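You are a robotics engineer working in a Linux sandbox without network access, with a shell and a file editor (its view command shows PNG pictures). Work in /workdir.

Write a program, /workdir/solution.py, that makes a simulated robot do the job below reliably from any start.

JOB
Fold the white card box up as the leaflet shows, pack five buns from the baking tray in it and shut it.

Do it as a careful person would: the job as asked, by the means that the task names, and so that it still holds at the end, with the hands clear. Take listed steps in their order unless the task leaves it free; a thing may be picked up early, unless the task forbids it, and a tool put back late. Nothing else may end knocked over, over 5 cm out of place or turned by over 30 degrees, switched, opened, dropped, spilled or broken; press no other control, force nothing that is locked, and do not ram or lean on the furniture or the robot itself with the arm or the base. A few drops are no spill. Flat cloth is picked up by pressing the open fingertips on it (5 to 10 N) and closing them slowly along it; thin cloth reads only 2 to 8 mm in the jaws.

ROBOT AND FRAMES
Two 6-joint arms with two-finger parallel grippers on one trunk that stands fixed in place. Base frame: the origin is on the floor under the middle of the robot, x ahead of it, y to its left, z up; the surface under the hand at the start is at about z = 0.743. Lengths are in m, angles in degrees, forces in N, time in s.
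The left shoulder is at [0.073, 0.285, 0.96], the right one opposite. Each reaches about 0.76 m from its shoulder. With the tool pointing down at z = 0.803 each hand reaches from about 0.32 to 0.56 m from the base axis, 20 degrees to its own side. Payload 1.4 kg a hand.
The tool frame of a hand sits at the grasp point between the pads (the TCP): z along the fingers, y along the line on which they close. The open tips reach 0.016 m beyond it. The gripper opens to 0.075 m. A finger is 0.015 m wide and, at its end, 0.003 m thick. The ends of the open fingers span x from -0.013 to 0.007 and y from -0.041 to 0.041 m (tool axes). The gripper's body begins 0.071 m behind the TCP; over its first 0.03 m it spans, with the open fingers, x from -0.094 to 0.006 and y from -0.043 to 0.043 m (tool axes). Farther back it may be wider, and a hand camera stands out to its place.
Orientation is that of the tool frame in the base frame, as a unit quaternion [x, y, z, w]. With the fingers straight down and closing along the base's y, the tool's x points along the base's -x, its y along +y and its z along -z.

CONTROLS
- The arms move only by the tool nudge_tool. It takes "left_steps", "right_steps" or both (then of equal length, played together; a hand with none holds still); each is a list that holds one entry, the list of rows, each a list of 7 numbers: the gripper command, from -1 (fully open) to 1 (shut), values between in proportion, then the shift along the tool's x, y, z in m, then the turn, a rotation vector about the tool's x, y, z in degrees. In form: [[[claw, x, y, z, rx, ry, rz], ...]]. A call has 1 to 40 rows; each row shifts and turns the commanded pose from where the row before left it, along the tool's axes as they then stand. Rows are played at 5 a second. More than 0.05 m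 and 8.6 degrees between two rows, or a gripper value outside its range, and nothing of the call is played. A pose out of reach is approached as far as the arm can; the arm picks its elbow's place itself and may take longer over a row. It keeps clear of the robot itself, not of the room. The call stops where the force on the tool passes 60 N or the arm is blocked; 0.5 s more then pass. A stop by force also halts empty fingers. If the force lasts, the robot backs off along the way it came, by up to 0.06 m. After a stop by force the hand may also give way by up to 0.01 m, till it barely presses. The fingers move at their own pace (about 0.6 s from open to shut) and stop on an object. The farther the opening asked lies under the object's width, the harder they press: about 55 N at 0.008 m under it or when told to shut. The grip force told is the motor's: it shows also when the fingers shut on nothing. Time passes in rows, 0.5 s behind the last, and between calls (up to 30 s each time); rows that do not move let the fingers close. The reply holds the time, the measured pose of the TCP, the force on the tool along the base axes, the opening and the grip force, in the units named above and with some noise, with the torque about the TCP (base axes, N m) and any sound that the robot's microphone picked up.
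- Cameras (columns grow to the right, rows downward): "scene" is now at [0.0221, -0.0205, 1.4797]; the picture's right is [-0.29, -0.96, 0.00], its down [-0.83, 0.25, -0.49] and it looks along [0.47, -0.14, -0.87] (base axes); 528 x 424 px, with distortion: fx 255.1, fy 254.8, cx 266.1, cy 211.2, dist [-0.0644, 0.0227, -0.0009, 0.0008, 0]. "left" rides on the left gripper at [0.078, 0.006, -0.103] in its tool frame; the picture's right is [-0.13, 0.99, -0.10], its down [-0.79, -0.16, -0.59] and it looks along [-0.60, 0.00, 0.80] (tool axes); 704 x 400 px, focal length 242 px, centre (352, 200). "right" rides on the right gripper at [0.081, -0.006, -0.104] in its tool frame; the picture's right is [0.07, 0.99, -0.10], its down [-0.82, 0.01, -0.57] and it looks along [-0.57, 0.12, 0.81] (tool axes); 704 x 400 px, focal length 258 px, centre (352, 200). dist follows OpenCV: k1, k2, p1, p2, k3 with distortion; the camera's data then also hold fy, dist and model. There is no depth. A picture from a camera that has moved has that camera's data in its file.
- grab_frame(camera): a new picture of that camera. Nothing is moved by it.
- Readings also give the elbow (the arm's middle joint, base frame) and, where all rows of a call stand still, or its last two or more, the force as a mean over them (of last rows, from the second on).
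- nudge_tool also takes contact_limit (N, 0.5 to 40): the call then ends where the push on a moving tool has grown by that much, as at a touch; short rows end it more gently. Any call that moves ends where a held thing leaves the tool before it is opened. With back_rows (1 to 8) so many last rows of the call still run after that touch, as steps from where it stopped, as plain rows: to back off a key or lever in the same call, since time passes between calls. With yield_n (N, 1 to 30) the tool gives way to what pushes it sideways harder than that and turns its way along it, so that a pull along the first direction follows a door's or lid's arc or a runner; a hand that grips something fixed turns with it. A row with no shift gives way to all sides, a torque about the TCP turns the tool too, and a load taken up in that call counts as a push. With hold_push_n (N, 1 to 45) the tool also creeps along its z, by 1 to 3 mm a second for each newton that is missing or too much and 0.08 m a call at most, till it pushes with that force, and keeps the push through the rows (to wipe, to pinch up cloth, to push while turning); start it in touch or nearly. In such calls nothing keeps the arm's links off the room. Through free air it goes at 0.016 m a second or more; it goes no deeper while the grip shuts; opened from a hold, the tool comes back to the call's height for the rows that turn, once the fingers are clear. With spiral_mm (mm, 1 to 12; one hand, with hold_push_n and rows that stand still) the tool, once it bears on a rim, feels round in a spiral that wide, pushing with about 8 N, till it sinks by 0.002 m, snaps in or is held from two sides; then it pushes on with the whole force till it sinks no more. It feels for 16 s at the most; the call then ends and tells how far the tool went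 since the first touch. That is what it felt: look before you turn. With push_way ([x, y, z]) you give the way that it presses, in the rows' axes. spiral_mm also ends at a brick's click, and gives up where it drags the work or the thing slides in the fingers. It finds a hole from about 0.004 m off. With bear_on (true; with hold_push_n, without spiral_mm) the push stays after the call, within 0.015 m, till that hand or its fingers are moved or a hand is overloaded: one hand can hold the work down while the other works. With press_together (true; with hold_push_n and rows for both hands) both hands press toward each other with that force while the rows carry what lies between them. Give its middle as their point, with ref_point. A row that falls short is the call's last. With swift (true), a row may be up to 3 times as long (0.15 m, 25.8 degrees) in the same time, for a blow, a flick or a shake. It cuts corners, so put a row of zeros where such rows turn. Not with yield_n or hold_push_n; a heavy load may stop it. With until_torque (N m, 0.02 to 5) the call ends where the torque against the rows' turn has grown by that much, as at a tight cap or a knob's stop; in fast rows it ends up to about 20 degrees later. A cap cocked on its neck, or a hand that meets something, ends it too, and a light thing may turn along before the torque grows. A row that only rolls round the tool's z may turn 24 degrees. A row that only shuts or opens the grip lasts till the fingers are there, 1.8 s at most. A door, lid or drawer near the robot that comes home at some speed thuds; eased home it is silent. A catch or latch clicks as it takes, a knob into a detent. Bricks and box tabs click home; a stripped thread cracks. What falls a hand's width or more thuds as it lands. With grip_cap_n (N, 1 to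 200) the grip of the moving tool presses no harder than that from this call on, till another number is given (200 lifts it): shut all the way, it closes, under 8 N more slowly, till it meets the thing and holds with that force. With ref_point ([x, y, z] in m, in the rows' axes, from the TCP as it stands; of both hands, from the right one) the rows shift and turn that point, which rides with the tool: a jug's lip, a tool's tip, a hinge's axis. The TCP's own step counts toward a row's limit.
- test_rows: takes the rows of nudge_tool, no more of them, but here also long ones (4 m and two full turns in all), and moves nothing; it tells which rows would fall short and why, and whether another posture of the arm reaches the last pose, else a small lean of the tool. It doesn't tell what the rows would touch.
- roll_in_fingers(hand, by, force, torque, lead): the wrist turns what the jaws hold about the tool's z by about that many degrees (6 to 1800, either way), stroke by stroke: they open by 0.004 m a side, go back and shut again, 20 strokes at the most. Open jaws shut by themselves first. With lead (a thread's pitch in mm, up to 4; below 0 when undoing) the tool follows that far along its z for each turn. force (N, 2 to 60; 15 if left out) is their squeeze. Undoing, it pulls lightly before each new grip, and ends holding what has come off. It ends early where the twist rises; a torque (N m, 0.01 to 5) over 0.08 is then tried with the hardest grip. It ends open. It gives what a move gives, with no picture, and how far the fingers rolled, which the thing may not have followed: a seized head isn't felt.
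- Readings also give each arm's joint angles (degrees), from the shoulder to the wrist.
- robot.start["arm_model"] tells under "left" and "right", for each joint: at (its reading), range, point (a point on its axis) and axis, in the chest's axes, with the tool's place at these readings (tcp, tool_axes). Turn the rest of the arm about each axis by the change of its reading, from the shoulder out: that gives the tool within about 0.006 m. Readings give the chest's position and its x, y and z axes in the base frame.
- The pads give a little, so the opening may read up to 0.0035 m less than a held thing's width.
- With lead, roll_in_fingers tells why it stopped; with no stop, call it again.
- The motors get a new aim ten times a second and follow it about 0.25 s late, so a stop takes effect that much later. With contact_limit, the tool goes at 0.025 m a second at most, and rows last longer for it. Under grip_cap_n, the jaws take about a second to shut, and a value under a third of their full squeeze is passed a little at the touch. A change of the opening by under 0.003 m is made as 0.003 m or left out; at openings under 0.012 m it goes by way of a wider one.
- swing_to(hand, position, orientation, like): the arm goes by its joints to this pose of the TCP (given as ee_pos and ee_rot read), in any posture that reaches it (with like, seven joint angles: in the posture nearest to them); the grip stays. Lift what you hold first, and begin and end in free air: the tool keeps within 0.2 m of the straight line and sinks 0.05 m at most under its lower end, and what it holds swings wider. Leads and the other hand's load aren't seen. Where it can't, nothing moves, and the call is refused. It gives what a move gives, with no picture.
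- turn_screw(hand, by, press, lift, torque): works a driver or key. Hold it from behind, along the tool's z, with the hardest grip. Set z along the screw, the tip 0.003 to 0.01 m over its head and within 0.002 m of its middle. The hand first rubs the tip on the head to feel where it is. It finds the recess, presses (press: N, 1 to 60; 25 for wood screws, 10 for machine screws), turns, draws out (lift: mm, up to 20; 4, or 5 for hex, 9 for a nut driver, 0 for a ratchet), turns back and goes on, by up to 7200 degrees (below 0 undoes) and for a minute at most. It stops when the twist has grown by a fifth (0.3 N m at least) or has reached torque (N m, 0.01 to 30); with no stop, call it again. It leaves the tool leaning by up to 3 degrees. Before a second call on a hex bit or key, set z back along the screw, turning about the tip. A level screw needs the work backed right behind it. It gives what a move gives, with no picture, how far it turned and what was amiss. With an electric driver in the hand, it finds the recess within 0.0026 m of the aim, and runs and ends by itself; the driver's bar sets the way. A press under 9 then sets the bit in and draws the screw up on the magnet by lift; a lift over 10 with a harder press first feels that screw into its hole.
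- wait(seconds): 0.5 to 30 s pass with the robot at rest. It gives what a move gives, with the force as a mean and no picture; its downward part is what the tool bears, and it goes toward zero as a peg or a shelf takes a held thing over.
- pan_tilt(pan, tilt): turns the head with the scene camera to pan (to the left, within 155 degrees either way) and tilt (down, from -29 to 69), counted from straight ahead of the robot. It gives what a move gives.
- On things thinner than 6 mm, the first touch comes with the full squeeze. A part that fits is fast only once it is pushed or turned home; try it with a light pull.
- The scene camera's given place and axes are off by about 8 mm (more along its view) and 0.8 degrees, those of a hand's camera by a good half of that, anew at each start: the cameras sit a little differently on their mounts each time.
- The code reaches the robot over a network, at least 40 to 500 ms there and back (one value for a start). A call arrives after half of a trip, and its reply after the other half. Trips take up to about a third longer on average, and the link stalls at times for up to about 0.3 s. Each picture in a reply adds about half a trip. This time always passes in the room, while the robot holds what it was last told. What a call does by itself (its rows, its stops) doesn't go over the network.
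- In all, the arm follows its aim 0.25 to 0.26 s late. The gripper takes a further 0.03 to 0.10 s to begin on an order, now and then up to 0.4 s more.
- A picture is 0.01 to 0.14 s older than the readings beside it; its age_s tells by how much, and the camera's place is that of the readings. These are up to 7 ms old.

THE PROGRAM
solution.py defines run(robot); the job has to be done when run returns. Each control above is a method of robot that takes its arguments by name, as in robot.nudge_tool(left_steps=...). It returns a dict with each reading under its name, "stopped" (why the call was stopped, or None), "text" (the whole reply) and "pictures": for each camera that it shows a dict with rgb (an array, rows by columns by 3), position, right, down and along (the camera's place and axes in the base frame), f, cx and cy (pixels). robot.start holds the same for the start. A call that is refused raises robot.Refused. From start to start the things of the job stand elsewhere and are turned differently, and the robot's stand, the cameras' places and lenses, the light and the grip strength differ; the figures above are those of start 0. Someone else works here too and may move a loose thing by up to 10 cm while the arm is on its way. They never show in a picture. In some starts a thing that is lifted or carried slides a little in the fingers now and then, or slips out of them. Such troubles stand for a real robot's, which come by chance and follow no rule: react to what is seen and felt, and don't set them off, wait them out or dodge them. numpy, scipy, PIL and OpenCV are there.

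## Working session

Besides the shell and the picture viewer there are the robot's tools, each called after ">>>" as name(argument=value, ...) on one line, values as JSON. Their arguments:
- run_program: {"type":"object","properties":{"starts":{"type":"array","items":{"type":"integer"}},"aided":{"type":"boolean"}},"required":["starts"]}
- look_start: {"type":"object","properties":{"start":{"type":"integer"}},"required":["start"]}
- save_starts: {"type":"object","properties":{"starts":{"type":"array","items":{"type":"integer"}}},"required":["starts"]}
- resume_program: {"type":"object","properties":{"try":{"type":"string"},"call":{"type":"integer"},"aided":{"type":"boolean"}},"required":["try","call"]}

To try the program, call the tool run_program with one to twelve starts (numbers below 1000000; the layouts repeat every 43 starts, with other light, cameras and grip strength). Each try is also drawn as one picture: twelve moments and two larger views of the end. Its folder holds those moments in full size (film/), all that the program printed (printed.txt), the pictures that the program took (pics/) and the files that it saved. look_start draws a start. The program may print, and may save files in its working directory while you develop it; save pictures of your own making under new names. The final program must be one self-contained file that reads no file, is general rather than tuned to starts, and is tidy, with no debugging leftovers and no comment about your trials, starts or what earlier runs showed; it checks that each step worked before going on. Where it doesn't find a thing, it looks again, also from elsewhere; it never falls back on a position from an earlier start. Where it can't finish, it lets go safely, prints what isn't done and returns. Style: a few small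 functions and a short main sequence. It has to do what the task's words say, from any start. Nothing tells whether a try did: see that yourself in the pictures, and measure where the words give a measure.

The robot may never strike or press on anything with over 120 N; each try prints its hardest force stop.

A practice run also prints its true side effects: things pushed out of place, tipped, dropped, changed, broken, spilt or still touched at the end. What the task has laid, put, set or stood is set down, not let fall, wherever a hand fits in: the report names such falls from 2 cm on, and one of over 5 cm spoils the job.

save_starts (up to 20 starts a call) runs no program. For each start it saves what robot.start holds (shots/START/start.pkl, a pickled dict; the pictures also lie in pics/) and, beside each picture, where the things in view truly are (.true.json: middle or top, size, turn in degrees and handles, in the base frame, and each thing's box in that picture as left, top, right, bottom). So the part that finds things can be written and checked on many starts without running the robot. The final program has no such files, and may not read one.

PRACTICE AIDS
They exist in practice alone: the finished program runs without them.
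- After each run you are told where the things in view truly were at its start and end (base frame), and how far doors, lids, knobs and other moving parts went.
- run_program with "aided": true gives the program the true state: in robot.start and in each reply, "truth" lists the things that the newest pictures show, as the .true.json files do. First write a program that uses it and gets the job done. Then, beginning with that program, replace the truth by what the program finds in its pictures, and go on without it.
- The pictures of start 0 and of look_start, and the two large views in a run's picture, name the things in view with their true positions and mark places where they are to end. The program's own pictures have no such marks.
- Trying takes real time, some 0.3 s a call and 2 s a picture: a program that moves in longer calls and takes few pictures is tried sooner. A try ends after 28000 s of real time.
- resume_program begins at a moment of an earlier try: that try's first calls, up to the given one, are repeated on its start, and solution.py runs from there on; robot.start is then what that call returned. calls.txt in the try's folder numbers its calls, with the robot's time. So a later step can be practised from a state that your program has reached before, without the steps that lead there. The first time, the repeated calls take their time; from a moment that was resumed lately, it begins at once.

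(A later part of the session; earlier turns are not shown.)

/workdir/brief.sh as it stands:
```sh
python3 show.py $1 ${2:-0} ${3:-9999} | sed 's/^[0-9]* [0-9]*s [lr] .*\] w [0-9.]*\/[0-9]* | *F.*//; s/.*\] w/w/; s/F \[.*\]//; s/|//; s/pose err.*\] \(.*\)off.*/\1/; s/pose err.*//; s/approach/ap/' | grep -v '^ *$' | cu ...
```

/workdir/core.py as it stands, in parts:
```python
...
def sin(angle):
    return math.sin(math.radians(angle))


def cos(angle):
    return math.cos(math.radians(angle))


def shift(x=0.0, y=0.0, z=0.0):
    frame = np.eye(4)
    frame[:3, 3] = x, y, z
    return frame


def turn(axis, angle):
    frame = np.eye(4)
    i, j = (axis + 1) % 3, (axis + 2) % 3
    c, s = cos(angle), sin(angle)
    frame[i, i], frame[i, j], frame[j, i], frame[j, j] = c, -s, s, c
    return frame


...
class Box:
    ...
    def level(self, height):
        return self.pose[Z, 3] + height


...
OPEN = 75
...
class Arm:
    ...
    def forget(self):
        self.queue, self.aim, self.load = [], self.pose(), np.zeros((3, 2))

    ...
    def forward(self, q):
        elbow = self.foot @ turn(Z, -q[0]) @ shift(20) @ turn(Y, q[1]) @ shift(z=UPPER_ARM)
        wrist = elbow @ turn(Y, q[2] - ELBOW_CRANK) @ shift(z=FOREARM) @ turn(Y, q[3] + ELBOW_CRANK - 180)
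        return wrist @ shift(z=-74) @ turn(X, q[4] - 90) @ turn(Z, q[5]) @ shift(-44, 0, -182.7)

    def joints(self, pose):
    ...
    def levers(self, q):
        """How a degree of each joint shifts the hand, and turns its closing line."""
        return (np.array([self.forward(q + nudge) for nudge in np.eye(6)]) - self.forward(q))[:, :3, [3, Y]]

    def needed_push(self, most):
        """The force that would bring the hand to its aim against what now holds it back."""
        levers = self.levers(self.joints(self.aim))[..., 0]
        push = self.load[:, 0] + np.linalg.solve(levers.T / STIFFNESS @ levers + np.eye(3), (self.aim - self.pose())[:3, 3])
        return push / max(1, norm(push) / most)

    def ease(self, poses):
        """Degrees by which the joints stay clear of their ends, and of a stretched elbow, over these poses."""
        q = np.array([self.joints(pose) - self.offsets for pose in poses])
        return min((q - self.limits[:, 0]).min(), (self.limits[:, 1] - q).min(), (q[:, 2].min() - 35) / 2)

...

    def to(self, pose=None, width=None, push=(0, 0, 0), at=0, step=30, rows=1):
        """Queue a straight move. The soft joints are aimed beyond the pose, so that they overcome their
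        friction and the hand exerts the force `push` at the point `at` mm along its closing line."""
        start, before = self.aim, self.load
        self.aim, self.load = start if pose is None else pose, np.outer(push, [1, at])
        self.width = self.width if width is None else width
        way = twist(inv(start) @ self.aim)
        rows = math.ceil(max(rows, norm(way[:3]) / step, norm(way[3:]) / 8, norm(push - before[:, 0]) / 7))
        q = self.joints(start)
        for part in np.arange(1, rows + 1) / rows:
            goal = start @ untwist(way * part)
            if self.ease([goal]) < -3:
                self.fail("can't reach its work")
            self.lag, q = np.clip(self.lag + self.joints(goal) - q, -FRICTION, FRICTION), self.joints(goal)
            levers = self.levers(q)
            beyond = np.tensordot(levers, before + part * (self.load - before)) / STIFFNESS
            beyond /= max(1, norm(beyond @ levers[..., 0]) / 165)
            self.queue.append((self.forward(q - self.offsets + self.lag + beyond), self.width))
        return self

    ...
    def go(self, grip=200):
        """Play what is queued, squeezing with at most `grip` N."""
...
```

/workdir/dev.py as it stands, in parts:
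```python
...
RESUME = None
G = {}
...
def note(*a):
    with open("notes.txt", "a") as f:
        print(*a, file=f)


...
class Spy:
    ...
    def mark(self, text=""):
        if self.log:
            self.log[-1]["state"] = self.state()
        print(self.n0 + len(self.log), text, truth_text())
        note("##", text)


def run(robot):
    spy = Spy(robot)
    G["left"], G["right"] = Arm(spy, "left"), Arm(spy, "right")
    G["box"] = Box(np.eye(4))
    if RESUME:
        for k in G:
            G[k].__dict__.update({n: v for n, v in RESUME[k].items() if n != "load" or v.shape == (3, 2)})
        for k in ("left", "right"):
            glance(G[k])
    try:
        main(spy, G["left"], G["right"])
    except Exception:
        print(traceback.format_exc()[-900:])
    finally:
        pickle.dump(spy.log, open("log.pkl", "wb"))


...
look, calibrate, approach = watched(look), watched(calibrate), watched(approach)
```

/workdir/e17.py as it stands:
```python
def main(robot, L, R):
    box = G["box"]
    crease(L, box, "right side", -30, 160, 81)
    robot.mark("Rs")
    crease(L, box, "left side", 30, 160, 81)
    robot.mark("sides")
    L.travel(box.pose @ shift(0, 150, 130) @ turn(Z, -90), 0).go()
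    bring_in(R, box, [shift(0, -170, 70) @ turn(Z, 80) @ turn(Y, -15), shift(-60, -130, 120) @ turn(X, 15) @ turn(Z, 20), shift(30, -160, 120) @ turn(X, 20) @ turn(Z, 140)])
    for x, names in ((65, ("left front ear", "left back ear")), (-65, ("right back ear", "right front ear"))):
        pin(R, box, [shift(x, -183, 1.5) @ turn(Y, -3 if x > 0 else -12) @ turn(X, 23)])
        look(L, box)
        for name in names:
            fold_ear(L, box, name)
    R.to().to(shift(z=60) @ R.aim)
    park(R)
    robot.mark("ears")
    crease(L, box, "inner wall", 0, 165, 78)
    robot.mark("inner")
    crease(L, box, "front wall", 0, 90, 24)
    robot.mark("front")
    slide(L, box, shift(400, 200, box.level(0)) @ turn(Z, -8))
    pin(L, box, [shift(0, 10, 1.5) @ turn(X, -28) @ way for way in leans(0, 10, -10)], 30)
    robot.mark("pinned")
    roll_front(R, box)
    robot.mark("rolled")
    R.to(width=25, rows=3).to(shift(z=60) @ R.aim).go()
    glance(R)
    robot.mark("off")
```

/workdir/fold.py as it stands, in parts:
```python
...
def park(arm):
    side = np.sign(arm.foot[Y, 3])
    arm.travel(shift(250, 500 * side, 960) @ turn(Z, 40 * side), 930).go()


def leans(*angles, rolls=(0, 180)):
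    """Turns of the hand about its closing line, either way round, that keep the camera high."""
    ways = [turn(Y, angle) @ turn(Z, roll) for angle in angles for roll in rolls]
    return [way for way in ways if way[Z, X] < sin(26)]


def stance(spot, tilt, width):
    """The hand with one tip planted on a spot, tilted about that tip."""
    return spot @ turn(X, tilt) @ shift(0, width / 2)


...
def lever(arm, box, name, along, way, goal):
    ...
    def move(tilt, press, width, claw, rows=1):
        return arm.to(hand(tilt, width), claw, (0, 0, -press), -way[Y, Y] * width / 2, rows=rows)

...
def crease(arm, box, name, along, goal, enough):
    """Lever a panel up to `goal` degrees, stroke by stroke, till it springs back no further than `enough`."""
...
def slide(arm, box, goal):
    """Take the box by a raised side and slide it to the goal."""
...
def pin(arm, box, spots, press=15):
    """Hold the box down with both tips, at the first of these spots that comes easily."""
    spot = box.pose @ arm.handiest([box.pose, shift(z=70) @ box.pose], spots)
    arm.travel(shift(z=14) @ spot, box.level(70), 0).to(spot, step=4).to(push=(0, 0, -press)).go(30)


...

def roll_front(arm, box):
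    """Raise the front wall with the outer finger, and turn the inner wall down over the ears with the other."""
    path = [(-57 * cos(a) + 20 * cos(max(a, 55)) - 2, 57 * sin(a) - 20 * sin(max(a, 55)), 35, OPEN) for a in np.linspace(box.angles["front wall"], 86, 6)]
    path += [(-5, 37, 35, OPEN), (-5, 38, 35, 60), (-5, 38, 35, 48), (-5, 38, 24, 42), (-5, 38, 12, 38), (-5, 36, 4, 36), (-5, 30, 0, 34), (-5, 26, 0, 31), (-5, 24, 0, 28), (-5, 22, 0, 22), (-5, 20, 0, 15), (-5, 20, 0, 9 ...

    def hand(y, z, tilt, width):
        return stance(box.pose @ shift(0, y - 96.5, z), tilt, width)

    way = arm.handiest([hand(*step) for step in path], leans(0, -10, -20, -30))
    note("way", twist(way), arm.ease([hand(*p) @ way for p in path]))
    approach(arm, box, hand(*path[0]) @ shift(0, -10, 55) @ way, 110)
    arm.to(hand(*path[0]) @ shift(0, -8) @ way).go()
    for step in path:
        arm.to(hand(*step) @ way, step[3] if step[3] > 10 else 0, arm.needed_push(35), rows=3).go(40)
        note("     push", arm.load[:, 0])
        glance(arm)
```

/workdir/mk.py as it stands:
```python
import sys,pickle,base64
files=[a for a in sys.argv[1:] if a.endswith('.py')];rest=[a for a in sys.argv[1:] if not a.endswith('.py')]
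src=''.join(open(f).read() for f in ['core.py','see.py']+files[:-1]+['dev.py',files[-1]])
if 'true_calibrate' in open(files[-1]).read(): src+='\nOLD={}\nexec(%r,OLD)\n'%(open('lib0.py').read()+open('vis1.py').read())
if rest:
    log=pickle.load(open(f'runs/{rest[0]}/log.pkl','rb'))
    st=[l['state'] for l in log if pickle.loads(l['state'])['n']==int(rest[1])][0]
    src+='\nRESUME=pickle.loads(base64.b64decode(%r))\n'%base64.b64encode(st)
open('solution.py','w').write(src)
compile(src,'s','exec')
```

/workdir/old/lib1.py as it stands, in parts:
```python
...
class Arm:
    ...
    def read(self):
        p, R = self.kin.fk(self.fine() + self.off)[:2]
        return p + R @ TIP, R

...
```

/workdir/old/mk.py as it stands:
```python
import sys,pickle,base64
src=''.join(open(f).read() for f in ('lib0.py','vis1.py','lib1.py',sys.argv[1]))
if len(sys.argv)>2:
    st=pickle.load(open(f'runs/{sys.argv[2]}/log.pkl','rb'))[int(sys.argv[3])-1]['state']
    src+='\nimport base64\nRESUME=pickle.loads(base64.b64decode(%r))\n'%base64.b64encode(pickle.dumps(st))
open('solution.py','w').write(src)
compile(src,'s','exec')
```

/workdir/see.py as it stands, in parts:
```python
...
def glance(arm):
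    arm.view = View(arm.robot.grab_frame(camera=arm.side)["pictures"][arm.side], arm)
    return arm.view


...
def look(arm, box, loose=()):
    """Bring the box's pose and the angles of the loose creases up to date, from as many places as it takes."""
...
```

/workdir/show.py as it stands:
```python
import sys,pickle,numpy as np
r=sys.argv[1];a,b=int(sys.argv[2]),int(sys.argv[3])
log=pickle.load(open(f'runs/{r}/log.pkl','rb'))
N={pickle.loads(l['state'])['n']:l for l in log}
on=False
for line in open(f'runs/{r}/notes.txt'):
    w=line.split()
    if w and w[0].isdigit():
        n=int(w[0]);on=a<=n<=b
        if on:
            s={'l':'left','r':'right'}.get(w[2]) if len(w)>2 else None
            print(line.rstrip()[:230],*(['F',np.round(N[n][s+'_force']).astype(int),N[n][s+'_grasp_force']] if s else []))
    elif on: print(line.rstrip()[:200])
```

>>> resume_program(try="046_start7", call=398, aided=true)

```text
start 7: the program ran to its end; ended at 642 s after 38 calls; force stops 0; side effects: the hand isn't clear of bun box; picture: runs/049_start7/film.png
truly, at the start (base frame, m): white card box middle [0.414, 0.245, 0.733], turned -1.0 degrees; bun middle [0.472, -0.262, 0.748], turned 77.0 degrees; white card box inside top [0.414, 0.246, 0.734], turned -1.0 degrees; bun middle [0.467, -0.172, 0.748], turned -101.0 degrees; bun middle [0.406, -0.224, 0.748], turned 42.0 degrees; bun middle [0.528, -0.089, 0.748], turned -33.0 degrees; bun middle [0.431, -0.041, 0.748], turned 81.0 degrees; white card box front wall middle [0.412, 0.123, 0.733], turned to -0.0 degrees (shut 90.0, open 0.0); white card box left front ear middle [0.296, 0.124, 0.733], turned to -0.0 degrees (shut 90.0, open 0.0); white card box wall top middle [0.412,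 0.096, 0.733], turned to -0.0 degrees (shut 90.0, open 0.0); baking tray middle [0.461, -0.153, 0.736], turned -12.0 degrees; white card box inner wall middle [0.412, 0.068, 0.733], turned to 0.0 degrees (shut 90.0, open 0.0); white card box left side middle [0.297, 0.246, 0.733], turned to 0.0 degrees (shut 90.0, open 0.0); white card box right front ear middle [0.528, 0.121, 0.733], turned to -0.0 degrees (shut 90.0, open 0.0); white card box right side middle [0.53, 0.243, 0.733], turned to 0.0 degrees (shut 90.0, open 0.0); white card box back wall middle [0.415, 0.366, 0.733], turned to -0.0 degrees (shut 90.0, open 0.0)
truly, at the end (base frame, m): white card box middle [0.396, 0.19, 0.733], turned -7.0 degrees; bun middle [0.472, -0.262, 0.748], turned 77.0 degrees; white card box inside top [0.397, 0.191, 0.734], turned -7.0 degrees; bun middle [0.467, -0.172, 0.748], turned -101.0 degrees; bun middle [0.406, -0.224, 0.748], turned 42.0 degrees; bun middle [0.528, -0.089, 0.748], turned -33.0 degrees; bun middle [0.431, -0.041, 0.748], turned 81.0 degrees; white card box inner wall middle [0.384, 0.086, 0.785], turned to 87.0 degrees (shut 90.0, open 0.0); white card box wall top middle [0.382, 0.064, 0.775], turned to 24.9 degrees (shut 90.0, open 0.0); white card box front wall middle [0.384, 0.079, 0.752], turned to 53.3 degrees (shut 90.0, open 0.0); white card box left front ear middle [0.321, 0.101, 0.76], turned to 83.7 degrees (shut 90.0, open 0.0); white card box right front ear middle [0.451, 0.087, 0.761], turned to 84.0 degrees (shut 90.0, open 0.0); white card box back wall middle [0.41, 0.31, 0.733], turned to -0.0 degrees (shut 90.0, open 0.0); white card box right back ear middle [0.475, 0.279, 0.76], turned to 81.2 degrees (shut 90.0, open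 0.0); white card box left back ear middle [0.341, 0.294, 0.759], turned to 81.1 degrees (shut 90.0, open 0.0); white card box right side middle [0.49, 0.179, 0.757], turned to 82.9 degrees (shut 90.0, open 0.0)
truly, parts that move: white card box front wall turns from 90 (shut) to 0 (open) degrees: -0 at the start, -0 to 90.7 on the way, 53.3 at the end; white card box left front ear turns from 90 (shut) to 0 (open) degrees: -0 at the start, -0 to 91.3 on the way, 83.7 at the end; white card box wall top turns from 90 (shut) to 0 (open) degrees: -0 at the start, -0 to 51.7 on the way, 24.9 at the end; white card box inner wall turns from 90 (shut) to 0 (open) degrees: 0 at the start, 0 to 125.2 on the way, 87 at the end; white card box left side turns from 90 (shut) to 0 (open) degrees: 0 at the start, 0 to 87.5 on the way, 87.5 at the end; white card box right front ear turns from 90 (shut) to 0 (open) degrees: -0 at the start, -0 to 91.1 on the way, 84 at the end; white card box right side turns from 90 (shut) to 0 (open) degrees: 0 at the start, 0 to 87.5 on the way, 82.9 at the end; white card box back wall turns from 90 (shut) to 0 (open) degrees: -0 at the start, -0.2 to -0 on the way, -0 at the end
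433 rolled box 403 204 733 -6 Ls88 Rs88 LF90 RF90 LB81 RB?81 fw90 wt52 iw123
436 off box 396 190 733 -7 Ls?88 Rs84 LF85 RF85 LB81 RB81 fw57 wt25 iw88
```

```bash
cd /workdir && python3 show.py 049_start7 388 450 | cut -c1-150
```

```text
402 620s r [ -1 -76  54] err [-1  8 10  2  0  0] w 34.3/34 | 401 204 733 -6 Ls82 Rs78 LF90 RF90 LB81 fw90 wt2 iw90 F [-4 -7  2] 0.1
405 622s r [ -2 -77  52] err [-2  8  9  2  0  0] w 31.5/32 | Rs79 iw94 F [-1 -3  6] 2.3
408 623s r [ -2 -77  47] err [-2  8  7  2  1  0] w 31.5/32 | Rs80 fw91 wt4 iw99 F [-3 -5 12] 1.1
411 625s r [ -4 -78  40] err [-4  8  5  2  1  0] w 31.1/32 | Rs81 LF91 RF91 wt9 iw104 F [-1 -4 17] 0.0
414 626s r [ -4 -80  33] err [-4  5  3  1  1  0] w 30.8/32 | Ls83 Rs82 wt14 iw108 F [ 0 -3 23] 0.0
417 628s r [ -6 -79  21] err [-6  6 -4  2  2  0] w 32.2/32 | Ls84 Rs84 wt22 iw111 F [ 1 -1 28] 5.2
420 631s r [ -2 -77   2] err [ -2  10 -18   2   1   0] w 31.1/28 | 403 204 733 -6 Ls86 Rs86 LF90 RF90 fw90 wt28 iw120 stopped in row 4 (right hand): t
423 633s r [ -9 -83  -7] err [ -9   7 -27   1   2   1] w 24.6/22 | Ls87 Rs87 wt31 iw125 F [ 4  1 25] 25.4
426 635s r [ -9 -86  -7] err [ -9   8 -27   2   2   0] w 19.1/14 | wt40 iw124 F [ 1 -2 25] 35.0
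429 637s r [ -8 -89  -6] err [ -8   8 -26   2   2   0] w 15.0/0 | wt47 F [ 4  1 25] 47.5
432 638s r [ -9 -90  -7] err [ -9   7 -27   2   2   0] w 12.4/0 | Ls88 Rs88 wt52 iw123 F [ 2  0 24] 35.0
## rolled
435 641s r [  -6 -106   67] err [ -6 -10 -13  -3   2   0] w 24.6/25 | 396 190 733 -7 Rs86 LF87 RF87 fw68 wt25 iw89 F [-4 -6 -2] 0.0
## off
```

```bash
cd /workdir && cat > e19.py <<'E'


def main(robot, L, R):
    box = G["box"]
    arm = R
    way = turn(Y, -20)
    def hand(y, z, tilt, width):
        return stance(box.pose @ shift(0, y - 96.5, z), tilt, width) @ way
    for y, z, w, f, g in [(-1, 5, 0, 5, 40), (-1, 5, 0, 0, 200), (-1, 5, 0, 0, 200), (-1, 5, 16, 0, 200), (-1, 25, 16, -15, 200), (-1, 25, 16, -20, 200), (-1, 25, 0, 0, 200), (-1, 15, 0, 25, 30), (-1, 10, 0, 45, 30), (-1, 10, 0, 45, 20), (-1, 5, 0, 5, 200)]:
        arm.to(hand(y, z, 0, max(w, 10)), w, (0, 1, -f), rows=6).go(g)
        glance(arm)
    robot.mark("rolled")
    R.to().to(width=25, rows=3).go()
    glance(R)
    robot.mark("off")
E
python3 mk.py fold.py e19.py 049_start7 433
```

```text
(no output)
```

>>> resume_program(try="049_start7", call=433, aided=true)

```text
start 7: the program ran to its end; ended at 662 s after 38 calls; force stops 0; side effects: bun box is still touched; bun box front is still touched; bun box inner is still touched; picture: runs/050_start7/film.png
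truly, at the start (base frame, m): white card box middle [0.414, 0.245, 0.733], turned -1.0 degrees; bun middle [0.472, -0.262, 0.748], turned 77.0 degrees; white card box inside top [0.414, 0.246, 0.734], turned -1.0 degrees; bun middle [0.467, -0.172, 0.748], turned -101.0 degrees; bun middle [0.406, -0.224, 0.748], turned 42.0 degrees; bun middle [0.528, -0.089, 0.748], turned -33.0 degrees; bun middle [0.431, -0.041, 0.748], turned 81.0 degrees; white card box front wall middle [0.412, 0.123, 0.733], turned to -0.0 degrees (shut 90.0, open 0.0); white card box left front ear middle [0.296, 0.124, 0.733], turned to -0.0 degrees (shut 90.0, open 0.0); white card box wall top middle [0.412, 0.096, 0.733], turned to -0.0 degrees (shut 90.0, open 0.0); baking tray middle [0.461, -0.153, 0.736], turned -12.0 degrees; white card box inner wall middle [0.412, 0.068, 0.733], turned to 0.0 degrees (shut 90.0, open 0.0); white card box left side middle [0.297, 0.246, 0.733], turned to 0.0 degrees (shut 90.0, open 0.0); white card box right front ear middle [0.528, 0.121, 0.733], turned to -0.0 degrees (shut 90.0, open 0.0); white card box right side middle [0.53, 0.243, 0.733], turned to 0.0 degrees (shut 90.0, open 0.0); white card box back wall middle [0.415, 0.366, 0.733], turned to -0.0 degrees (shut 90.0, open 0.0)
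truly, at the end (base frame, m): white card box middle [0.401, 0.193, 0.733], turned -5.0 degrees; bun middle [0.472, -0.262, 0.748], turned 77.0 degrees; white card box inside top [0.401, 0.195, 0.734], turned -5.0 degrees; bun middle [0.467, -0.172, 0.748], turned -101.0 degrees; bun middle [0.406, -0.224, 0.748], turned 42.0 degrees; bun middle [0.528, -0.089, 0.748], turned -33.0 degrees; bun middle [0.431, -0.041, 0.748], turned 81.0 degrees; white card box front wall middle [0.392, 0.074, 0.742], turned to 22.2 degrees (shut 90.0, open 0.0); white card box inner wall middle [0.391, 0.063, 0.774], turned to 82.5 degrees (shut 90.0, open 0.0); white card box left front ear middle [0.329, 0.101, 0.76], turned to 81.8 degrees (shut 90.0, open 0.0); white card box wall top middle [0.39, 0.049, 0.754], turned to 28.1 degrees (shut 90.0, open 0.0); white card box right front ear middle [0.46, 0.088, 0.761], turned to 76.9 degrees (shut 90.0, open 0.0); white card box back wall middle [0.411, 0.314, 0.733], turned to 0.0 degrees (shut 90.0, open 0.0); white card box right back ear middle [0.477, 0.285, 0.761], turned to 81.2 degrees (shut 90.0, open 0.0); white card box left back ear middle [0.342, 0.295, 0.76], turned to 81.1 degrees (shut 90.0, open 0.0); white card box right side middle [0.496, 0.185, 0.757], turned to 81.6 degrees (shut 90.0, open 0.0)
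truly, parts that move: white card box front wall turns from 90 (shut) to 0 (open) degrees: -0 at the start, -0 to 90.7 on the way, 22.2 at the end; white card box left front ear turns from 90 (shut) to 0 (open) degrees: -0 at the start, -0 to 91.3 on the way, 81.8 at the end; white card box wall top turns from 90 (shut) to 0 (open) degrees: -0 at the start, -0 to 58.3 on the way, 28.1 at the end; white card box inner wall turns from 90 (shut) to 0 (open) degrees: 0 at the start, 0 to 125.2 on the way, 82.5 at the end; white card box left side turns from 90 (shut) to 0 (open) degrees: 0 at the start, 0 to 87.8 on the way, 84.4 at the end; white card box right front ear turns from 90 (shut) to 0 (open) degrees: -0 at the start, -0 to 91.1 on the way, 76.9 at the end; white card box right side turns from 90 (shut) to 0 (open) degrees: 0 at the start, 0 to 87.8 on the way, 81.6 at the end; white card box back wall turns from 90 (shut) to 0 (open) degrees: -0 at the start, -0.2 to 8.4 on the way, 0 at the end
468 rolled box 401 199 733 -5 Ls84 Rs82 LF82 RF?90 LB81 RB81 fw22 wt31 iw89
471 off box 401 193 733 -5 Ls84 Rs82 LF82 RF77 LB81 RB81 fw22 wt28 iw82
```

```bash
cd /workdir && python3 show.py 050_start7 388 490 | cut -c1-170
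```

```text
437 641s r [ -5 -87   1] err [-5  6 -4  2  1  0] w 9.4/0 | 403 205 733 -6 Ls88 Rs88 LF90 LB81 RB81 fw91 wt56 iw122 F [7 6 5] 50.7
440 643s r [ -5 -85   2] err [-5  8 -3  2  1  0] w 8.5/0 | 402 208 733 -6 wt58 iw121 F [ 0 -1  0] 51.1
443 645s r [ -5 -85   2] err [-5  8 -3  2  1  0] w 8.5/0 | F [0 0 1] 50.6
446 647s r [ -6 -84   4] err [-6  5 -1  1  1  0] w 16.1/16 | 401 205 733 -7 fw90 wt49 iw122 F [-2 -3  1] 2.3
449 649s r [  2 -81  53] err [ 2  9 28  2 -1  0] w 16.1/16 | 403 204 747 -6 tilt 8 wt43 iw121 bw8 F [ 6  8 -5] 3.0
452 651s r [ 18 -55  94] err [18 34 69  8 -5  0] w 15.6/16 | 406 210 733 -5 Ls85 Rs83 LF84 fw53 wt29 iw84 F [ 2  4 -3] 0.0
455 653s r [ -3 -81  29] err [-3 12  4  2  0  0] w 0.0/0 | 405 208 733 -5 Ls84 Rs82 LF82 fw37 wt30 iw86 F [-6 -7  0] 39.3
458 655s r [-18 -98  -5] err [-18  -5 -20  -1   3   1] w 0.0/0 | 401 199 733 -5 fw22 wt31 iw91 F [ 3  3 22] 39.2
461 657s r [ -20 -101  -12] err [-20  -9 -22  -2   4   1] w 0.0/0 | iw90 F [ 1  2 29] 39.5
464 658s r [ -20 -101  -12] err [-20  -9 -22  -2   4   1] w 0.0/0 | F [ 1  1 30] 39.3
467 660s r [-15 -95   0] err [-15  -2  -5  -1   3   1] w 0.0/0 | iw89 F [-5 -7  7] 39.4
## rolled
470 662s r [ -8 -91   2] err [-8  1 -3  0  1  0] w 25.1/25 | 401 193 733 -5 wt28 iw82 F [0 1 3] 0.0
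## off
```

```bash
cd /workdir && python3 show.py 045_start7 212 262 | cut -c1-130 | grep -v '^ *approach\|look'; for r in runs/0[2-4]*; do echo $r $(grep -o 'wt[0-9]*\|iw[0-9]*' $r/notes.txt 2>/dev/null | head -24 | tr '\n' ' '); done | grep 'wt\|iw' | head -20
```

```text
213 434s l [ -21 -170   -9] err [-6  1 -8  0  1  0] w 75.0/75 | F [-2  2 41] 0.1
215 435s l [ -20 -164   -9] err [-5  3 -8  0  1  0] w 64.9/52 | F [ 3 -2 41] 19.6
217 437s l [ -20 -162   -4] err [-6  5 -8  0  1  0] w 64.4/52 | wt7 iw7 F [ 2 -1 40] 19.7
219 438s l [ -20 -159    0] err [-6  6 -9  2  1  0] w 63.5/52 | wt12 iw13 F [ 2  0 38] 17.8
221 440s l [ -18 -157    9] err [-3  6 -4  1  0  0] w 62.1/52 | wt15 iw21 F [ 1 -2 27] 8.2
223 441s l [ -15 -156   14] err [ 0  5 -3  1  0  1] w 59.8/40 | iw33 F [ 1 -2 19] 7.1
225 442s l [ -15 -156   14] err [ 0  4 -3  1  0  1] w 59.8/40 | wt14 iw34 F [ 0 -2 20] 5.9
227 448s l [ -15 -169   18] err [-1  2 -1  0  0  0] w 75.0/75 | iw14 F [1 0 0] 0.0
229 451s l [-23 -27  95] err [-1  4  0  0  0  0] w 75.0/75 | F [0 0 0] 0.1
232 454s l [ -14 -172   27] err [ 1 -3  2 -1  0  0] w 75.0/75 | F [ 3 -2  0] 0.2
235 457s l [ -17 -168   -2] err [-2  1 -3  0  0  0] w 75.0/75 | F [ 0  0 26] 0.0
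237 458s l [ -16 -162   -3] err [-1  3 -3  1  0  0] w 66.9/40 | iw15 F [ 0  0 24] 4.5
239 459s l [ -17 -158    5] err [-2  6 -3  1  0  0] w 63.9/40 | wt6 iw29 F [ 0 -1 25] 11.0
241 461s l [ -17 -155   10] err [-2  6 -3  1  0  0] w 60.0/40 | wt11 iw38 F [ 0  0 24] 10.3
243 463s l [ -16 -153   13] err [-1  4 -3  1  0  0] w 55.9/40 | wt10 iw50 F [ 0 -1 21] 8.2
245 464s l [ -16 -153   13] err [-1  3 -2  1  0  0] w 55.9/40 | iw51 F [-1  0 22] 7.8
247 469s l [ -18 -167   17] err [-3  1 -3  0  0  0] w 74.5/75 | iw26 F [ 0  0 -1] 0.1
249 472s l [ -10 -307   93] err [-3  1 -2  0  0  0] w 74.5/75 | F [-2  2  0] 0.0
252 476s l [ -13 -168   23] err [ 2  1 -2  0  0  0] w 74.5/75 | F [-1  1  1] 0.2
255 478s l [ -16 -172    0] err [-1 -3 -1 -1  0  0] w 74.7/75 | F [ 2 -1 25] 0.4
257 480s l [ -16 -166    0] err [-1 -1 -1  0  0  0] w 60.5/40 | F [ 2  0 23] 9.9
259 482s l [ -15 -160    6] err [ 0  1 -2  0  0  0] w 56.6/40 | wt4 iw42 F [ 2  0 23] 9.7
261 483s l [ -16 -157    9] err [-1  1 -2  1  0 -1] w 52.7/40 | wt7 iw53 F [ 0  0 22] 8.4
runs/032_start8 wt3 iw3 wt7 iw6 wt8 iw8 wt10 iw9 wt11 iw11
runs/039_start7 iw2 iw iw
runs/040_start7 wt2 iw2 wt3 iw3 wt5 iw5 wt7 iw7 wt8 iw9 wt10 iw11 wt12 iw13 wt14 iw18 wt13 iw24 iw6 iw6 iw iw iw iw
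runs/041_start7 wt7 iw7 wt13 iw14 wt22 wt7 iw iw wt8 wt19 iw8 wt28 iw13 wt33 wt32 iw12 wt13 iw iw wt26 iw8 wt35 iw12 wt38
runs/042_start7 wt7 iw7 wt12 iw13 wt15 iw22 iw34 wt14 iw35 iw15 iw iw iw16 wt3 iw27 wt5 iw37 wt9 iw44 wt11 iw51 wt10 iw52 iw27
runs/043_start7 iw82 wt2 iw93 wt4 iw99 wt5 iw98 iw97 iw82 iw iw wt2 iw83 iw84 wt3 iw85 wt5 iw92 iw82 iw iw iw iw iw74
runs/045_start7 iw2 iw2 wt7 iw7 wt12 iw13 wt15 iw21 iw33 wt14 iw34 iw14 iw iw iw15 wt6 iw29 wt11 iw38 wt10 iw50 iw51 iw26 iw
runs/046_start7 iw86 iw88 wt2 iw90 wt3 iw93 iw98 wt2 iw102 wt3 iw107 iw111 iw114 iw117 iw86
runs/047_start7 iw86 wt2 iw89 wt3 iw92 wt4 iw97 wt5 iw101 iw103 iw107 iw111 iw115 iw117 iw119 iw87
runs/049_start7 wt2 iw90 iw94 wt4 iw99 wt9 iw104 wt14 iw108 wt22 iw111 wt28 iw120 wt31 iw125 wt40 iw124 wt47 wt52 iw123 wt25 iw89
```

```bash
cd /workdir && sh brief.sh 045_start7 262 352; echo; sh brief.sh 041_start7; grep -n "BITE =\|BEND =" runs/041_start7/solution.py runs/040_start7/solution.py
```

```text
w 44.4/40 408 242 733 -3 RF77 RB81 wt6 iw59 5.7;w 44.2/40 iw60 4.9;w 75.0/75 RF76 iw31 0.0; look 0.84 Ls 87/84 RF 79/76 LB 86/82 ; ap 0.84 Ls 87/84 RF 79/76 LB 86/82 ;w 63.7/11 iw33 14.3;w 57.3/11 wt3 iw52 8.1;w 51.3/11 wt6 iw66 6.3;w 41.4/11 wt7 iw84 0.1;w 18.4/11 wt10 iw111 0.2;w 74.5/75 408 243 733 -3 iw71 0.0; look 0.71 Ls 87/84 RF 79/76 LB 86/82 iw 74/71 ; ap 0.80 Ls 87/84 RF 79/76 LB 86/82 iw 74/71 ;w 39.8/13 wt3 iw86 0.0;w 22.3/13 wt10 iw133 4.5;w 15.6/13 RF78 wt6 iw146 8.4;w 15.6/13 iw147 8.6;w 75.0/75 iw85 0.0; look 0.79 Ls 87/84 LF 84/82 LB 86/82 ;
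## inner; ap 0.65 Ls 87/84 LF 84/82 LB 86/82 ;w 64.2/52 wt2 iw95 18.8;w 63.7/52 fw9 wt4 iw100 18.8;w 62.8/52 fw20 wt5 iw101 20.1;w 62.1/52 fw28 11.6;w 61.2/40 fw38 6.8;w 75.0/75 fw15 iw86 0.1; look 0.73 Ls 87/84 LF 84/82 LB 86/82 ; ap 0.67 Ls 87/84 LF 84/82 LB 86/82 ;w 66.2/40 iw87 19.0;w 64.4/40 fw32 iw89 8.7;w 62.6/40 fw44 wt2 5.6;w 60.5/40 Ls83 Rs80 LF83 RF80 fw55 8.3;w 75.0/75 LF82 fw25 iw86 0.0; look 0.79 Ls 87/83 LB 86/82 ;
## front;

w 75.0/75 409 234 733 -1 Ls68 Rs76 LF84 RF79 LB82 0.0; ap 0.69 RF 75/79 LB 86/82 ;w 68.1/52 wt7 iw7 18.7;w 66.7/52 wt13 iw14 17.7;w 65.8/40 Rs78 wt22 3.1;w 42.8/40 410 237 733 -2 Rs80 RB81 wt7 stopped in row 3 (left hand): the held thing left ;w 38.4/40 Rs81 0.0;w 75.0/75 411 237 733 -2 Rs76 0.0; look 0.79 RF 75/79 LB 86/82 iw 3/-1 ;
## inner; ap 0.66 RF 75/79 LB 86/82 iw 3/-1 ;w 72.7/40 wt8 9.7;w 70.4/40 wt19 iw8 6.0;w 68.1/40 Rs78 LF83 wt28 iw13 8.4;w 59.8/40 414 241 733 -3 Rs83 wt33 2.8;w 53.6/40 Rs82 wt32 iw12 6.1;w 75.0/75 414 242 733 -3 Rs76 wt13 0.0; look 0.79 RF 75/79 LB 86/82 iw 5/-1 ;
## inner; ap 0.52 RF 75/79 LB 86/82 iw 5/-1 ;w 68.3/40 wt26 iw8 4.3;w 65.8/40 Rs78 wt35 iw12 5.2;w 55.4/40 415 247 733 -4 Rs79 wt38 5.7;w 50.4/40 416 250 733 -4 Rs78 wt37 iw11 7.3;w 75.0/75 Rs76 wt16 0.1; look 0.58 RF 75/79 LB 86/82 iw -5/-0 ;
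## inner; ap 0.77 RF 75/79 LB 86/82 iw -5/-0 ;w 65.3/40 wt30 iw7 10.8;w 61.2/40 416 251 733 -4 Rs77 wt38 iw11 7.8;w 52.0/40 416 256 733 -3 Rs78 LB81 wt41 6.0;w 49.0/40 417 258 733 -3 RB80 wt40 6.4;w 75.0/75 Rs76 wt18 0.1; look 0.60 RF 75/79 LB 86/81 iw 93/-0 ;
## inner; ap 0.41 RF 75/79 LB 86/81 iw 93/-0 ;w 75.0/75 wt4 iw-4 0.1;w 70.6/16 wt3 10.1;w 47.8/16 417 257 733 -3 wt12 0.1; look 0.83 RF 75/79 LB 86/81 iw 2/-2 ;
## inner; ap 0.85 RF 75/79 LB 86/81 iw 2/-2 ;w 65.8/52 fl15 18.4;w 63.9/52 fl30 19.9;w 43.7/40 fl13 0.1; look 0.81 RF 75/79 LB 86/81 iw 2/-2 ; ap 0.88 RF 75/79 LB 86/81 iw 2/-2 ;w 63.3/40 fl36 10.8;w 58.9/40 fl52 8.4;w 52.2/40 417 255 733 -3 fl62 5.0;w 49.5/40 417 253 733 -3 fl59 6.3;w 74.5/75 fl31 0.1; look 0.83 RF 75/79 LB 86/81 iw 2/-2 ; ap 0.83 RF 75/79 LB 86/81 iw 2/-2 ;w 67.4/40 fl32 11.6;w 60.0/40 fl57 8.7;w 52.7/40 fl75 7.6;w 39.3/40 fl100 0.1;w 39.1/40 fl101 0.0;w 75.0/75 fl56 0.0; look 0.84 RF 75/79 LB 86/81 iw 2/-2 fl 75/56 ; ap 0.48 RF 75/79 LB 86/81 iw 2/-2 fl 75/56 ;w 39.6/13 fl80 0.2;w 22.3/13 fl116 6.2;w 13.1/13 420 252 733 -3 fl139 0.1;w 75.0/75 fl78 0.1; look 0.88 RF 75/79 LB 86/81 iw 2/-2 ; ap 0.87 RF 75/79 LB 86/81 iw 2/-2 ;w 33.4/13 fl109 2.6;w 18.2/13 fl157 0.5;w 12.2/13 420 253 733 -3 fl137 stopped in row 3 (left hand): the held thing left the tool;w 12.4/13 419 250 733 -3 fl159 3.2;w 75.0/75 fl93 0.0; look 0.84 RF 75/79 LB 86/81 iw 2/-2 ;
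## lid flap; ap 0.86 RF 75/79 LB 86/81 iw 2/-2 ;w 64.6/52 418 250 733 -3 12.2;w 60.5/52 418 249 733 -3 Lw14 20.0;w 58.9/52 Lw28 18.2;w 40.5/40 Lw11 0.0; look 0.97 RF 75/79 LB 86/81 iw 2/-2 Lw 8/11 ; ap 0.85 RF 75/79 LB 86/81 iw 2/-2 Lw 8/11 ;w 64.6/52 417 249 733 -3 13.0;w 60.5/52 Lw25 19.1;w 58.0/52 Lw40 20.6;w 53.1/40 Lw52 11.5;w 46.7/40 Lw60 7.1;w 46.5/40 Lw61 6.5;w 75.0/75 Lw32 0.1; look 0.89 RF 75/79 LB 86/81 iw 2/-2 ; ap 0.93 RF 75/79 LB 86/81 iw 2/-2 ;w 55.0/12 Lw56 10.9;w 48.8/12 Lw76 5.2;w 33.4/12 Lw104 0.7;w 14.0/12 Lw142 4.9;w 75.0/75 Lw81 0.1; look 0.82 RF 75/79 LB 86/81 iw 2/-2 ; ap 0.87 RF 75/79 LB 86/81 iw 2/-2 ;w 28.3/13 Lw111 6.4;w 17.5/13 Lw151 3.8;w 12.9/13 Lw114 stopped in row 3 (left hand): the held thing left the tool; the commanded;w 12.2/13 Lw148 0.0;w 75.0/75 419 250 733 -3 Lw86 0.0; look 0.91 RF 75/79 LB 86/81 iw 2/-2 ; ap 0.84 RF 75/79 LB 86/81 iw 2/-2 ;w 49.9/13 Lw94 0.1;w 30.6/13 Lw151 0.5;w 11.5/13 Lw171 0.1;w 11.3/13 Lw170 0.0;w 75.0/75 Lw100 0.1; look 0.90 RF 75/79 LB 86/81 iw 2/-2 ;
## left lid wing; ap 0.77 RF 75/79 LB 86/81 iw 2/-2 ;w 52.4/52 419 251 733 -3 stops so far: 1 stopped in row 3 (left hand): the arm was blocke;
runs/041_start7/solution.py:598:BITE = [(-2.5, 45, 22), (7, 45, 22), (16, 42, 22), (24, 27, 6), (32, 22, 6)]
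runs/041_start7/solution.py:599:BEND = [(0, 25, 8), (14, 25, 8), (24, 25, 8), (32, 22, 8)]
runs/040_start7/solution.py:586:BITE = [(-2.5, 45, 22), (7, 45, 22), (16, 42, 22), (24, 27, 6), (32, 22, 6)]
runs/040_start7/solution.py:587:BEND = [(0, 25, 8), (14, 25, 8), (24, 25, 8), (32, 22, 8)]
```

```bash
cd /workdir && python3 - <<'E'
s=open('core.py').read()
s=s.replace("np.zeros((3, 2))","np.zeros((3, 4))")
s=s.replace('''        """How a degree of each joint shifts the hand, and turns its closing line."""
        return (np.array([self.forward(q + nudge) for nudge in np.eye(6)]) - self.forward(q))[:, :3, [3, Y]]''','''        """How a degree of each joint changes the hand's frame."""
        return np.array([self.forward(q + nudge) - self.forward(q - nudge) for nudge in np.eye(6) / 2])[:, :3]''')
s=s.replace("self.levers(self.joints(self.aim))[..., 0]","self.levers(self.joints(self.aim))[..., 3]").replace("self.load[:, 0] +","self.load[:, 3] +")
s=s.replace("at=0, step","at=(0, 0, 0), step").replace("at the point `at` mm along its closing line.","at its point `at`.").replace("np.outer(push, [1, at])","np.outer(push, [*at, 1])").replace("before[:, 0]","before[:, 3]").replace("levers[..., 0]","levers[..., 3]")
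open('core.py','w').write(s)
s=open('fold.py').read()
s=s.replace("(0, 0, -press), -way[Y, Y] * width / 2, rows","(0, 0, -press), (0, -way[Y, Y] * width / 2, 0), rows")
a=s.index("def roll_front")
s=s[:a]+'''def roll_front(arm, box):
    """Raise the front wall with the outer finger, and turn the inner wall down over the ears with the other."""
    def hand(y, z, tilt, width, lean=22):
        return stance(box.pose @ shift(55, y - 96.5, z), tilt, width) @ turn(Y, -lean) @ turn(Z, 180)

    sweep = [(-57 * cos(a) + 20 * cos(max(a, 55)) - 2, 57 * sin(a) - 20 * sin(max(a, 55)), 35, OPEN) for a in np.linspace(box.angles["front wall"], 86, 6)]
    sweep += [(-5, 37, 35, OPEN), (-5, 38, 35, 60), (-5, 38, 35, 46), (-5, 38, 26, 39), (-5, 42, 8, 34)]
    note("ease", arm.ease([hand(*p) for p in sweep]))
    approach(arm, box, hand(*sweep[0]) @ shift(0, 10, 55), 110)
    arm.to(hand(*sweep[0]) @ shift(0, 8)).go()
    for step in sweep:
        arm.to(hand(*step), step[3], arm.needed_push(20), rows=3).go(40)
    for z, width, press in (42, 32, 6), (40, 32, 12), (35, 32, 18), (30, 32, 24), (25, 32, 28), (20, 28, 24):
        arm.to(hand(-5, z, 0, width), width, (0, 2, -press), rows=4).go(40)
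        glance(arm)
    for width, press in (22, 20), (15, 30), (10, 35), (10, 45), (0, 45), (0, 45):
        arm.to(hand(-2, 10, 0, max(width, 10), 27), width, (0, 0, -press), (94, 0, 87), rows=4).go(30)
        glance(arm)
'''
open('fold.py','w').write(s)
s=open('dev.py').read()
s=s.replace('''G[k].__dict__.update({n: v for n, v in RESUME[k].items() if n != "load" or v.shape == (3, 2)})''','''G[k].__dict__.update({n: np.c_[0 * v[:, 0], v[:, 1], 0 * v[:, 0], v[:, 0]] if n == "load" and v.shape == (3, 2) else v for n, v in RESUME[k].items() if n != "load" or v.ndim == 2})''')
open('dev.py','w').write(s)
E
cat > e18.py <<'E'


def main(robot, L, R):
    box = G["box"]
    slide(L, box, shift(400, 200, box.level(0)) @ turn(Z, -25))
    pin(L, box, [shift(0, 10, 1.5) @ turn(X, -28) @ way for way in leans(0, 10, -10)], 30)
    robot.mark("pinned")
    roll_front(R, box)
    robot.mark("rolled")
    R.to().to(width=25, rows=3).to(shift(z=60) @ R.aim).go()
    glance(R)
    robot.mark("off")
E
sed -n 350,353p runs/045_start7/calls.txt; python3 mk.py fold.py e18.py 045_start7 352
```

```text
350 575.5 s test_rows
351 577.7 s nudge_tool
352 577.8 s grab_frame
353 578.5 s test_rows
```

>>> resume_program(try="045_start7", call=352, aided=true)

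```text
start 7: the program ran to its end; ended at 649 s after 81 calls; force stops 0; side effects: the hand isn't clear of bun box; picture: runs/051_start7/film.png
truly, at the start (base frame, m): white card box middle [0.414, 0.245, 0.733], turned -1.0 degrees; bun middle [0.472, -0.262, 0.748], turned 77.0 degrees; white card box inside top [0.414, 0.246, 0.734], turned -1.0 degrees; bun middle [0.467, -0.172, 0.748], turned -101.0 degrees; bun middle [0.406, -0.224, 0.748], turned 42.0 degrees; bun middle [0.528, -0.089, 0.748], turned -33.0 degrees; bun middle [0.431, -0.041, 0.748], turned 81.0 degrees; white card box front wall middle [0.412, 0.123, 0.733], turned to -0.0 degrees (shut 90.0, open 0.0); white card box left front ear middle [0.296, 0.124, 0.733], turned to -0.0 degrees (shut 90.0, open 0.0); white card box wall top middle [0.412, 0.096, 0.733], turned to -0.0 degrees (shut 90.0, open 0.0); baking tray middle [0.461, -0.153, 0.736], turned -12.0 degrees; white card box inner wall middle [0.412, 0.068, 0.733], turned to 0.0 degrees (shut 90.0, open 0.0); white card box left side middle [0.297, 0.246, 0.733], turned to 0.0 degrees (shut 90.0, open 0.0); white card box right front ear middle [0.528, 0.121, 0.733], turned to -0.0 degrees (shut 90.0, open 0.0); white card box right side middle [0.53, 0.243, 0.733], turned to 0.0 degrees (shut 90.0, open 0.0); white card box back wall middle [0.415, 0.366, 0.733], turned to -0.0 degrees (shut 90.0, open 0.0)
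truly, at the end (base frame, m): white card box middle [0.397, 0.205, 0.733], turned -23.0 degrees; bun middle [0.472, -0.262, 0.748], turned 77.0 degrees; white card box inside top [0.398, 0.206, 0.734], turned -23.0 degrees; bun middle [0.467, -0.172, 0.748], turned -101.0 degrees; bun middle [0.406, -0.224, 0.748], turned 42.0 degrees; bun middle [0.528, -0.089, 0.748], turned -33.0 degrees; bun middle [0.431, -0.041, 0.748], turned 81.0 degrees; white card box right front ear middle [0.418, 0.094, 0.758], turned to 89.6 degrees (shut 90.0, open 0.0); white card box wall top middle [0.36, 0.119, 0.782], turned to 88.5 degrees (shut 90.0, open 0.0); white card box inner wall middle [0.362, 0.122, 0.758], turned to 90.7 degrees (shut 90.0, open 0.0); white card box front wall middle [0.359, 0.116, 0.757], turned to 89.4 degrees (shut 90.0, open 0.0); white card box right side middle [0.481, 0.168, 0.757], turned to 89.2 degrees (shut 90.0, open 0.0); white card box right back ear middle [0.495, 0.268, 0.757], turned to 81.3 degrees (shut 90.0, open 0.0); white card box left side middle [0.313, 0.241, 0.757], turned to 89.2 degrees (shut 90.0, open 0.0); white card box back wall middle [0.445, 0.316, 0.733], turned to 0.0 degrees (shut 90.0, open 0.0); white card box left back ear middle [0.376, 0.32, 0.757], turned to 81.2 degrees (shut 90.0, open 0.0)
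truly, parts that move: white card box front wall turns from 90 (shut) to 0 (open) degrees: -0 at the start, -7.5 to 91.2 on the way, 89.4 at the end; white card box left front ear turns from 90 (shut) to 0 (open) degrees: -0 at the start, -16.5 to 141 on the way, 82 at the end; white card box wall top turns from 90 (shut) to 0 (open) degrees: -0 at the start, -0 to 90.1 on the way, 88.5 at the end; white card box inner wall turns from 90 (shut) to 0 (open) degrees: 0 at the start, 0 to 146.6 on the way, 90.7 at the end; white card box left side turns from 90 (shut) to 0 (open) degrees: 0 at the start, 0 to 142.3 on the way, 89.2 at the end; white card box right front ear turns from 90 (shut) to 0 (open) degrees: -0 at the start, -6.5 to 141.2 on the way, 89.6 at the end; white card box right side turns from 90 (shut) to 0 (open) degrees: 0 at the start, 0 to 137.7 on the way, 89.2 at the end; white card box back wall turns from 90 (shut) to 0 (open) degrees: -0 at the start, -2 to 2.2 on the way, 0 at the end
363 pinned box 401 202 733 -24 Ls85 Rs80 LF82 RF80 LB81 RB81 fw25 iw86
430 rolled box 399 206 733 -24 Ls89 Rs89 LF?82 RF90 LB81 RB81 fw90 wt90 iw91
433 off box 397 205 733 -23 Ls89 Rs89 LF?82 RF90 LB81 RB81 fw89 wt88 iw91
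```

```bash
cd /workdir && python3 show.py 051_start7 0 490 | cut -c1-170
```

```text
356 584s l [-93   0  31] err [ 0  0 -1  0  0  0] w 2.3/0 | 408 243 733 -2 Ls89 Rs80 LF82 RF80 RB81 fw25 iw86 F [ 0 -1  1] 33.2
358 587s l [-93  -9  78] err [-1  0  0  0  0  0] w 75.0/75 | 401 202 733 -24 Ls85 F [ 0  0 -2] 0.0
360 590s l [-98 153  96] err [1 1 1 0 0 0] w 75.0/75 | F [-2 -1  0] 0.0
    look 0.82 pose err [-2.9  2.   0.6  0. ] LB 86/81 off [ 0.   0.   0.1  0.   0.2 -0. ]
363 598s l [-1 11 -2] err [-1  1 -3  0  0  0] w 0.0/0 | LB81 F [ 1  0 29] 28.9
## pinned
ease 14.154219325266524
365 606s r [  73 -163  113] err [ 39 -17  49   0   3  -8] w 74.7/75 | Ls84 F [ 0 -2  0] 0.1
367 608s r [  33 -147   67] err [-1 -1  2  0  0  0] w 74.7/75 | F [ 0 -1  0] 0.1
    approach 0.38 pose err [-2.9  2.   0.6 -0.1] Ls 87/84 LB 86/81 off [0. 0. 0. 0. 0. 0.]
370 610s r [  55 -113   26] err [0 2 3 0 0 0] w 74.7/75 | F [-2 -3  3] 0.0
372 611s r [  54 -110   27] err [-1 -2 -1 -1  0  0] w 74.7/75 | fw27 iw87 F [-1 -1  0] 0.0
374 612s r [  56 -107   33] err [ 1 -5 -6 -1  0  0] w 75.0/75 | fw31 iw86 F [-2 -2 -2] 0.4
376 613s r [  54 -101   41] err [-1 -7 -7 -2  0  0] w 75.0/75 | fw42 F [-1 -2  0] 0.4
378 615s r [ 54 -91  50] err [-1 -6 -4 -2  0  0] w 75.0/75 | fw55 F [-2 -3  2] 0.7
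380 616s r [ 55 -87  53] err [ 0 -9 -4 -2  0 -1] w 75.0/75 | Ls83 Rs79 RF82 fw60 F [-4 -4 -2] 1.5
382 617s r [ 55 -75  58] err [ 0 -5 -1 -1  0  0] w 75.0/75 | Ls82 Rs78 RF87 fw81 F [-4 -5  0] 1.2
384 618s r [ 54 -71  59] err [-1  0  0  0  0  0] w 75.0/75 | RF89 fw87 F [-2 -3  0] 0.9
386 620s r [ 54 -75  56] err [-1  2  0  0  0  0] w 59.8/60 | RF94 fw91 F [-3 -4  1] 1.7
388 621s r [ 57 -81  52] err [2 2 1 1 0 0] w 46.7/46 | RF91 F [-1 -1 -1] 1.5
390 622s r [ 55 -82  51] err [0 2 4 1 0 0] w 38.9/39 | RF90 wt2 iw88 F [-1  0 -1] 1.0
392 623s r [ 55 -82  54] err [ 0  3 10  1 -1  0] w 34.0/34 | Rs79 RF91 wt3 iw92 F [-6 -8  3] 0.8
394 625s r [ 53 -83  50] err [-2  3  8  0  0  0] w 31.7/32 | Rs80 wt4 iw98 F [-4 -9  9] 4.3
397 626s r [ 52 -83  46] err [-3  2  6  1  0  0] w 31.5/32 | RF90 fw90 wt5 iw103 F [-1 -3 13] 3.5
400 628s r [ 51 -84  39] err [-4  2  4  1  0  0] w 30.6/32 | Rs82 RF91 fw91 wt11 iw107 F [ 1  1 19] 0.0
403 630s r [ 49 -85  31] err [-6  1  1  1  1  0] w 30.8/32 | Ls83 Rs83 wt17 iw110 F [-1 -3 23] 0.1
406 631s r [ 48 -85  19] err [-7  0 -6  0  2  0] w 32.2/32 | Ls84 Rs84 wt25 iw113 F [ 1 -1 28] 6.4
409 632s r [ 49 -85  12] err [-6  2 -8  1  2  0] w 29.0/28 | Ls86 Rs86 RF90 fw90 wt34 iw116 F [ 0 -1 21] 7.7
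412 635s r [ 53 -89  20] err [-2 -2 10  0  3  0] w 22.3/22 | 400 203 733 -24 Ls87 Rs87 wt37 iw122 stopped in row 4 (right hand): the held thing left the tool; the command
415 637s r [ 52 -92  20] err [-3 -1 10  0  3 -1] w 13.6/15 | 399 205 733 -24 Ls88 Rs88 wt49 stopped in row 5 (right hand): the held thing left the tool; the commanded pos
417 639s r [ 49 -96   7] err [-6 -5 -3 -2  2  0] w 13.1/15 | wt53 iw120 F [-2 -3 34] 2.3
420 641s r [ 51 -98   6] err [-4 -4 -4  0  1 -1] w 10.3/10 | 399 206 733 -24 Ls89 Rs89 wt82 iw98 heard: click, click F [-1  2 36] 0.7
423 642s r [ 51 -98   5] err [-4 -5 -5  0  0 -2] w 10.3/10 | wt89 iw92 F [ 0  3 38] 0.7
426 644s r [ 52 -98   5] err [-3 -5 -5 -1  1 -1] w 9.4/0 | wt90 iw91 F [-2 -1 40] 32.4
429 645s r [ 52 -98   5] err [-3 -5 -5 -1  1 -1] w 9.4/0 | F [-2 -1 39] 31.4
## rolled
432 649s r [ 53 -96  58] err [ -2  -3 -12  -1   0   0] w 25.3/25 | 397 205 733 -23 fw89 wt88 F [ 0 -2 -1] 0.0
## off
```

```bash
cd /workdir && cat > e20.py <<'E'


def main(robot, L, R):
    box = G["box"]
    R.to(shift(z=40) @ R.aim)
    park(R)
    L.to().to(shift(z=70) @ L.aim)
    look(L, box)
    box.angles.update({"front wall": 89, "wall top": 89, "inner wall": 91, "left side": 89, "right side": 89, "left front ear": 90, "right front ear": 90})
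    look(L, box)
    slide(L, box, shift(405, 140, box.level(0)))
    robot.mark("slid")
    crease(L, box, "lid flap", 0, 168, 90)
    robot.mark("flap")
    crease(L, box, "left lid wing", 100, 165, 84)
    robot.mark("Lw")
    crease(L, box, "right lid wing", -100, 165, 84)
    robot.mark("Rw")
E
sed -i '0,/    look(L, box)\n/s///' e20.py; python3 - <<'E'
s=open('/workdir/e20.py').read()
s=s.replace("    look(L, box)\n    box.angles","    box.angles",1).replace("L.to().to(shift(z=70) @ L.aim)","L.to().to(shift(z=70) @ L.aim).go()")
open('/workdir/e20.py','w').write(s)
E
python3 mk.py fold.py e20.py 051_start7 433
```

```text
(no output)
```

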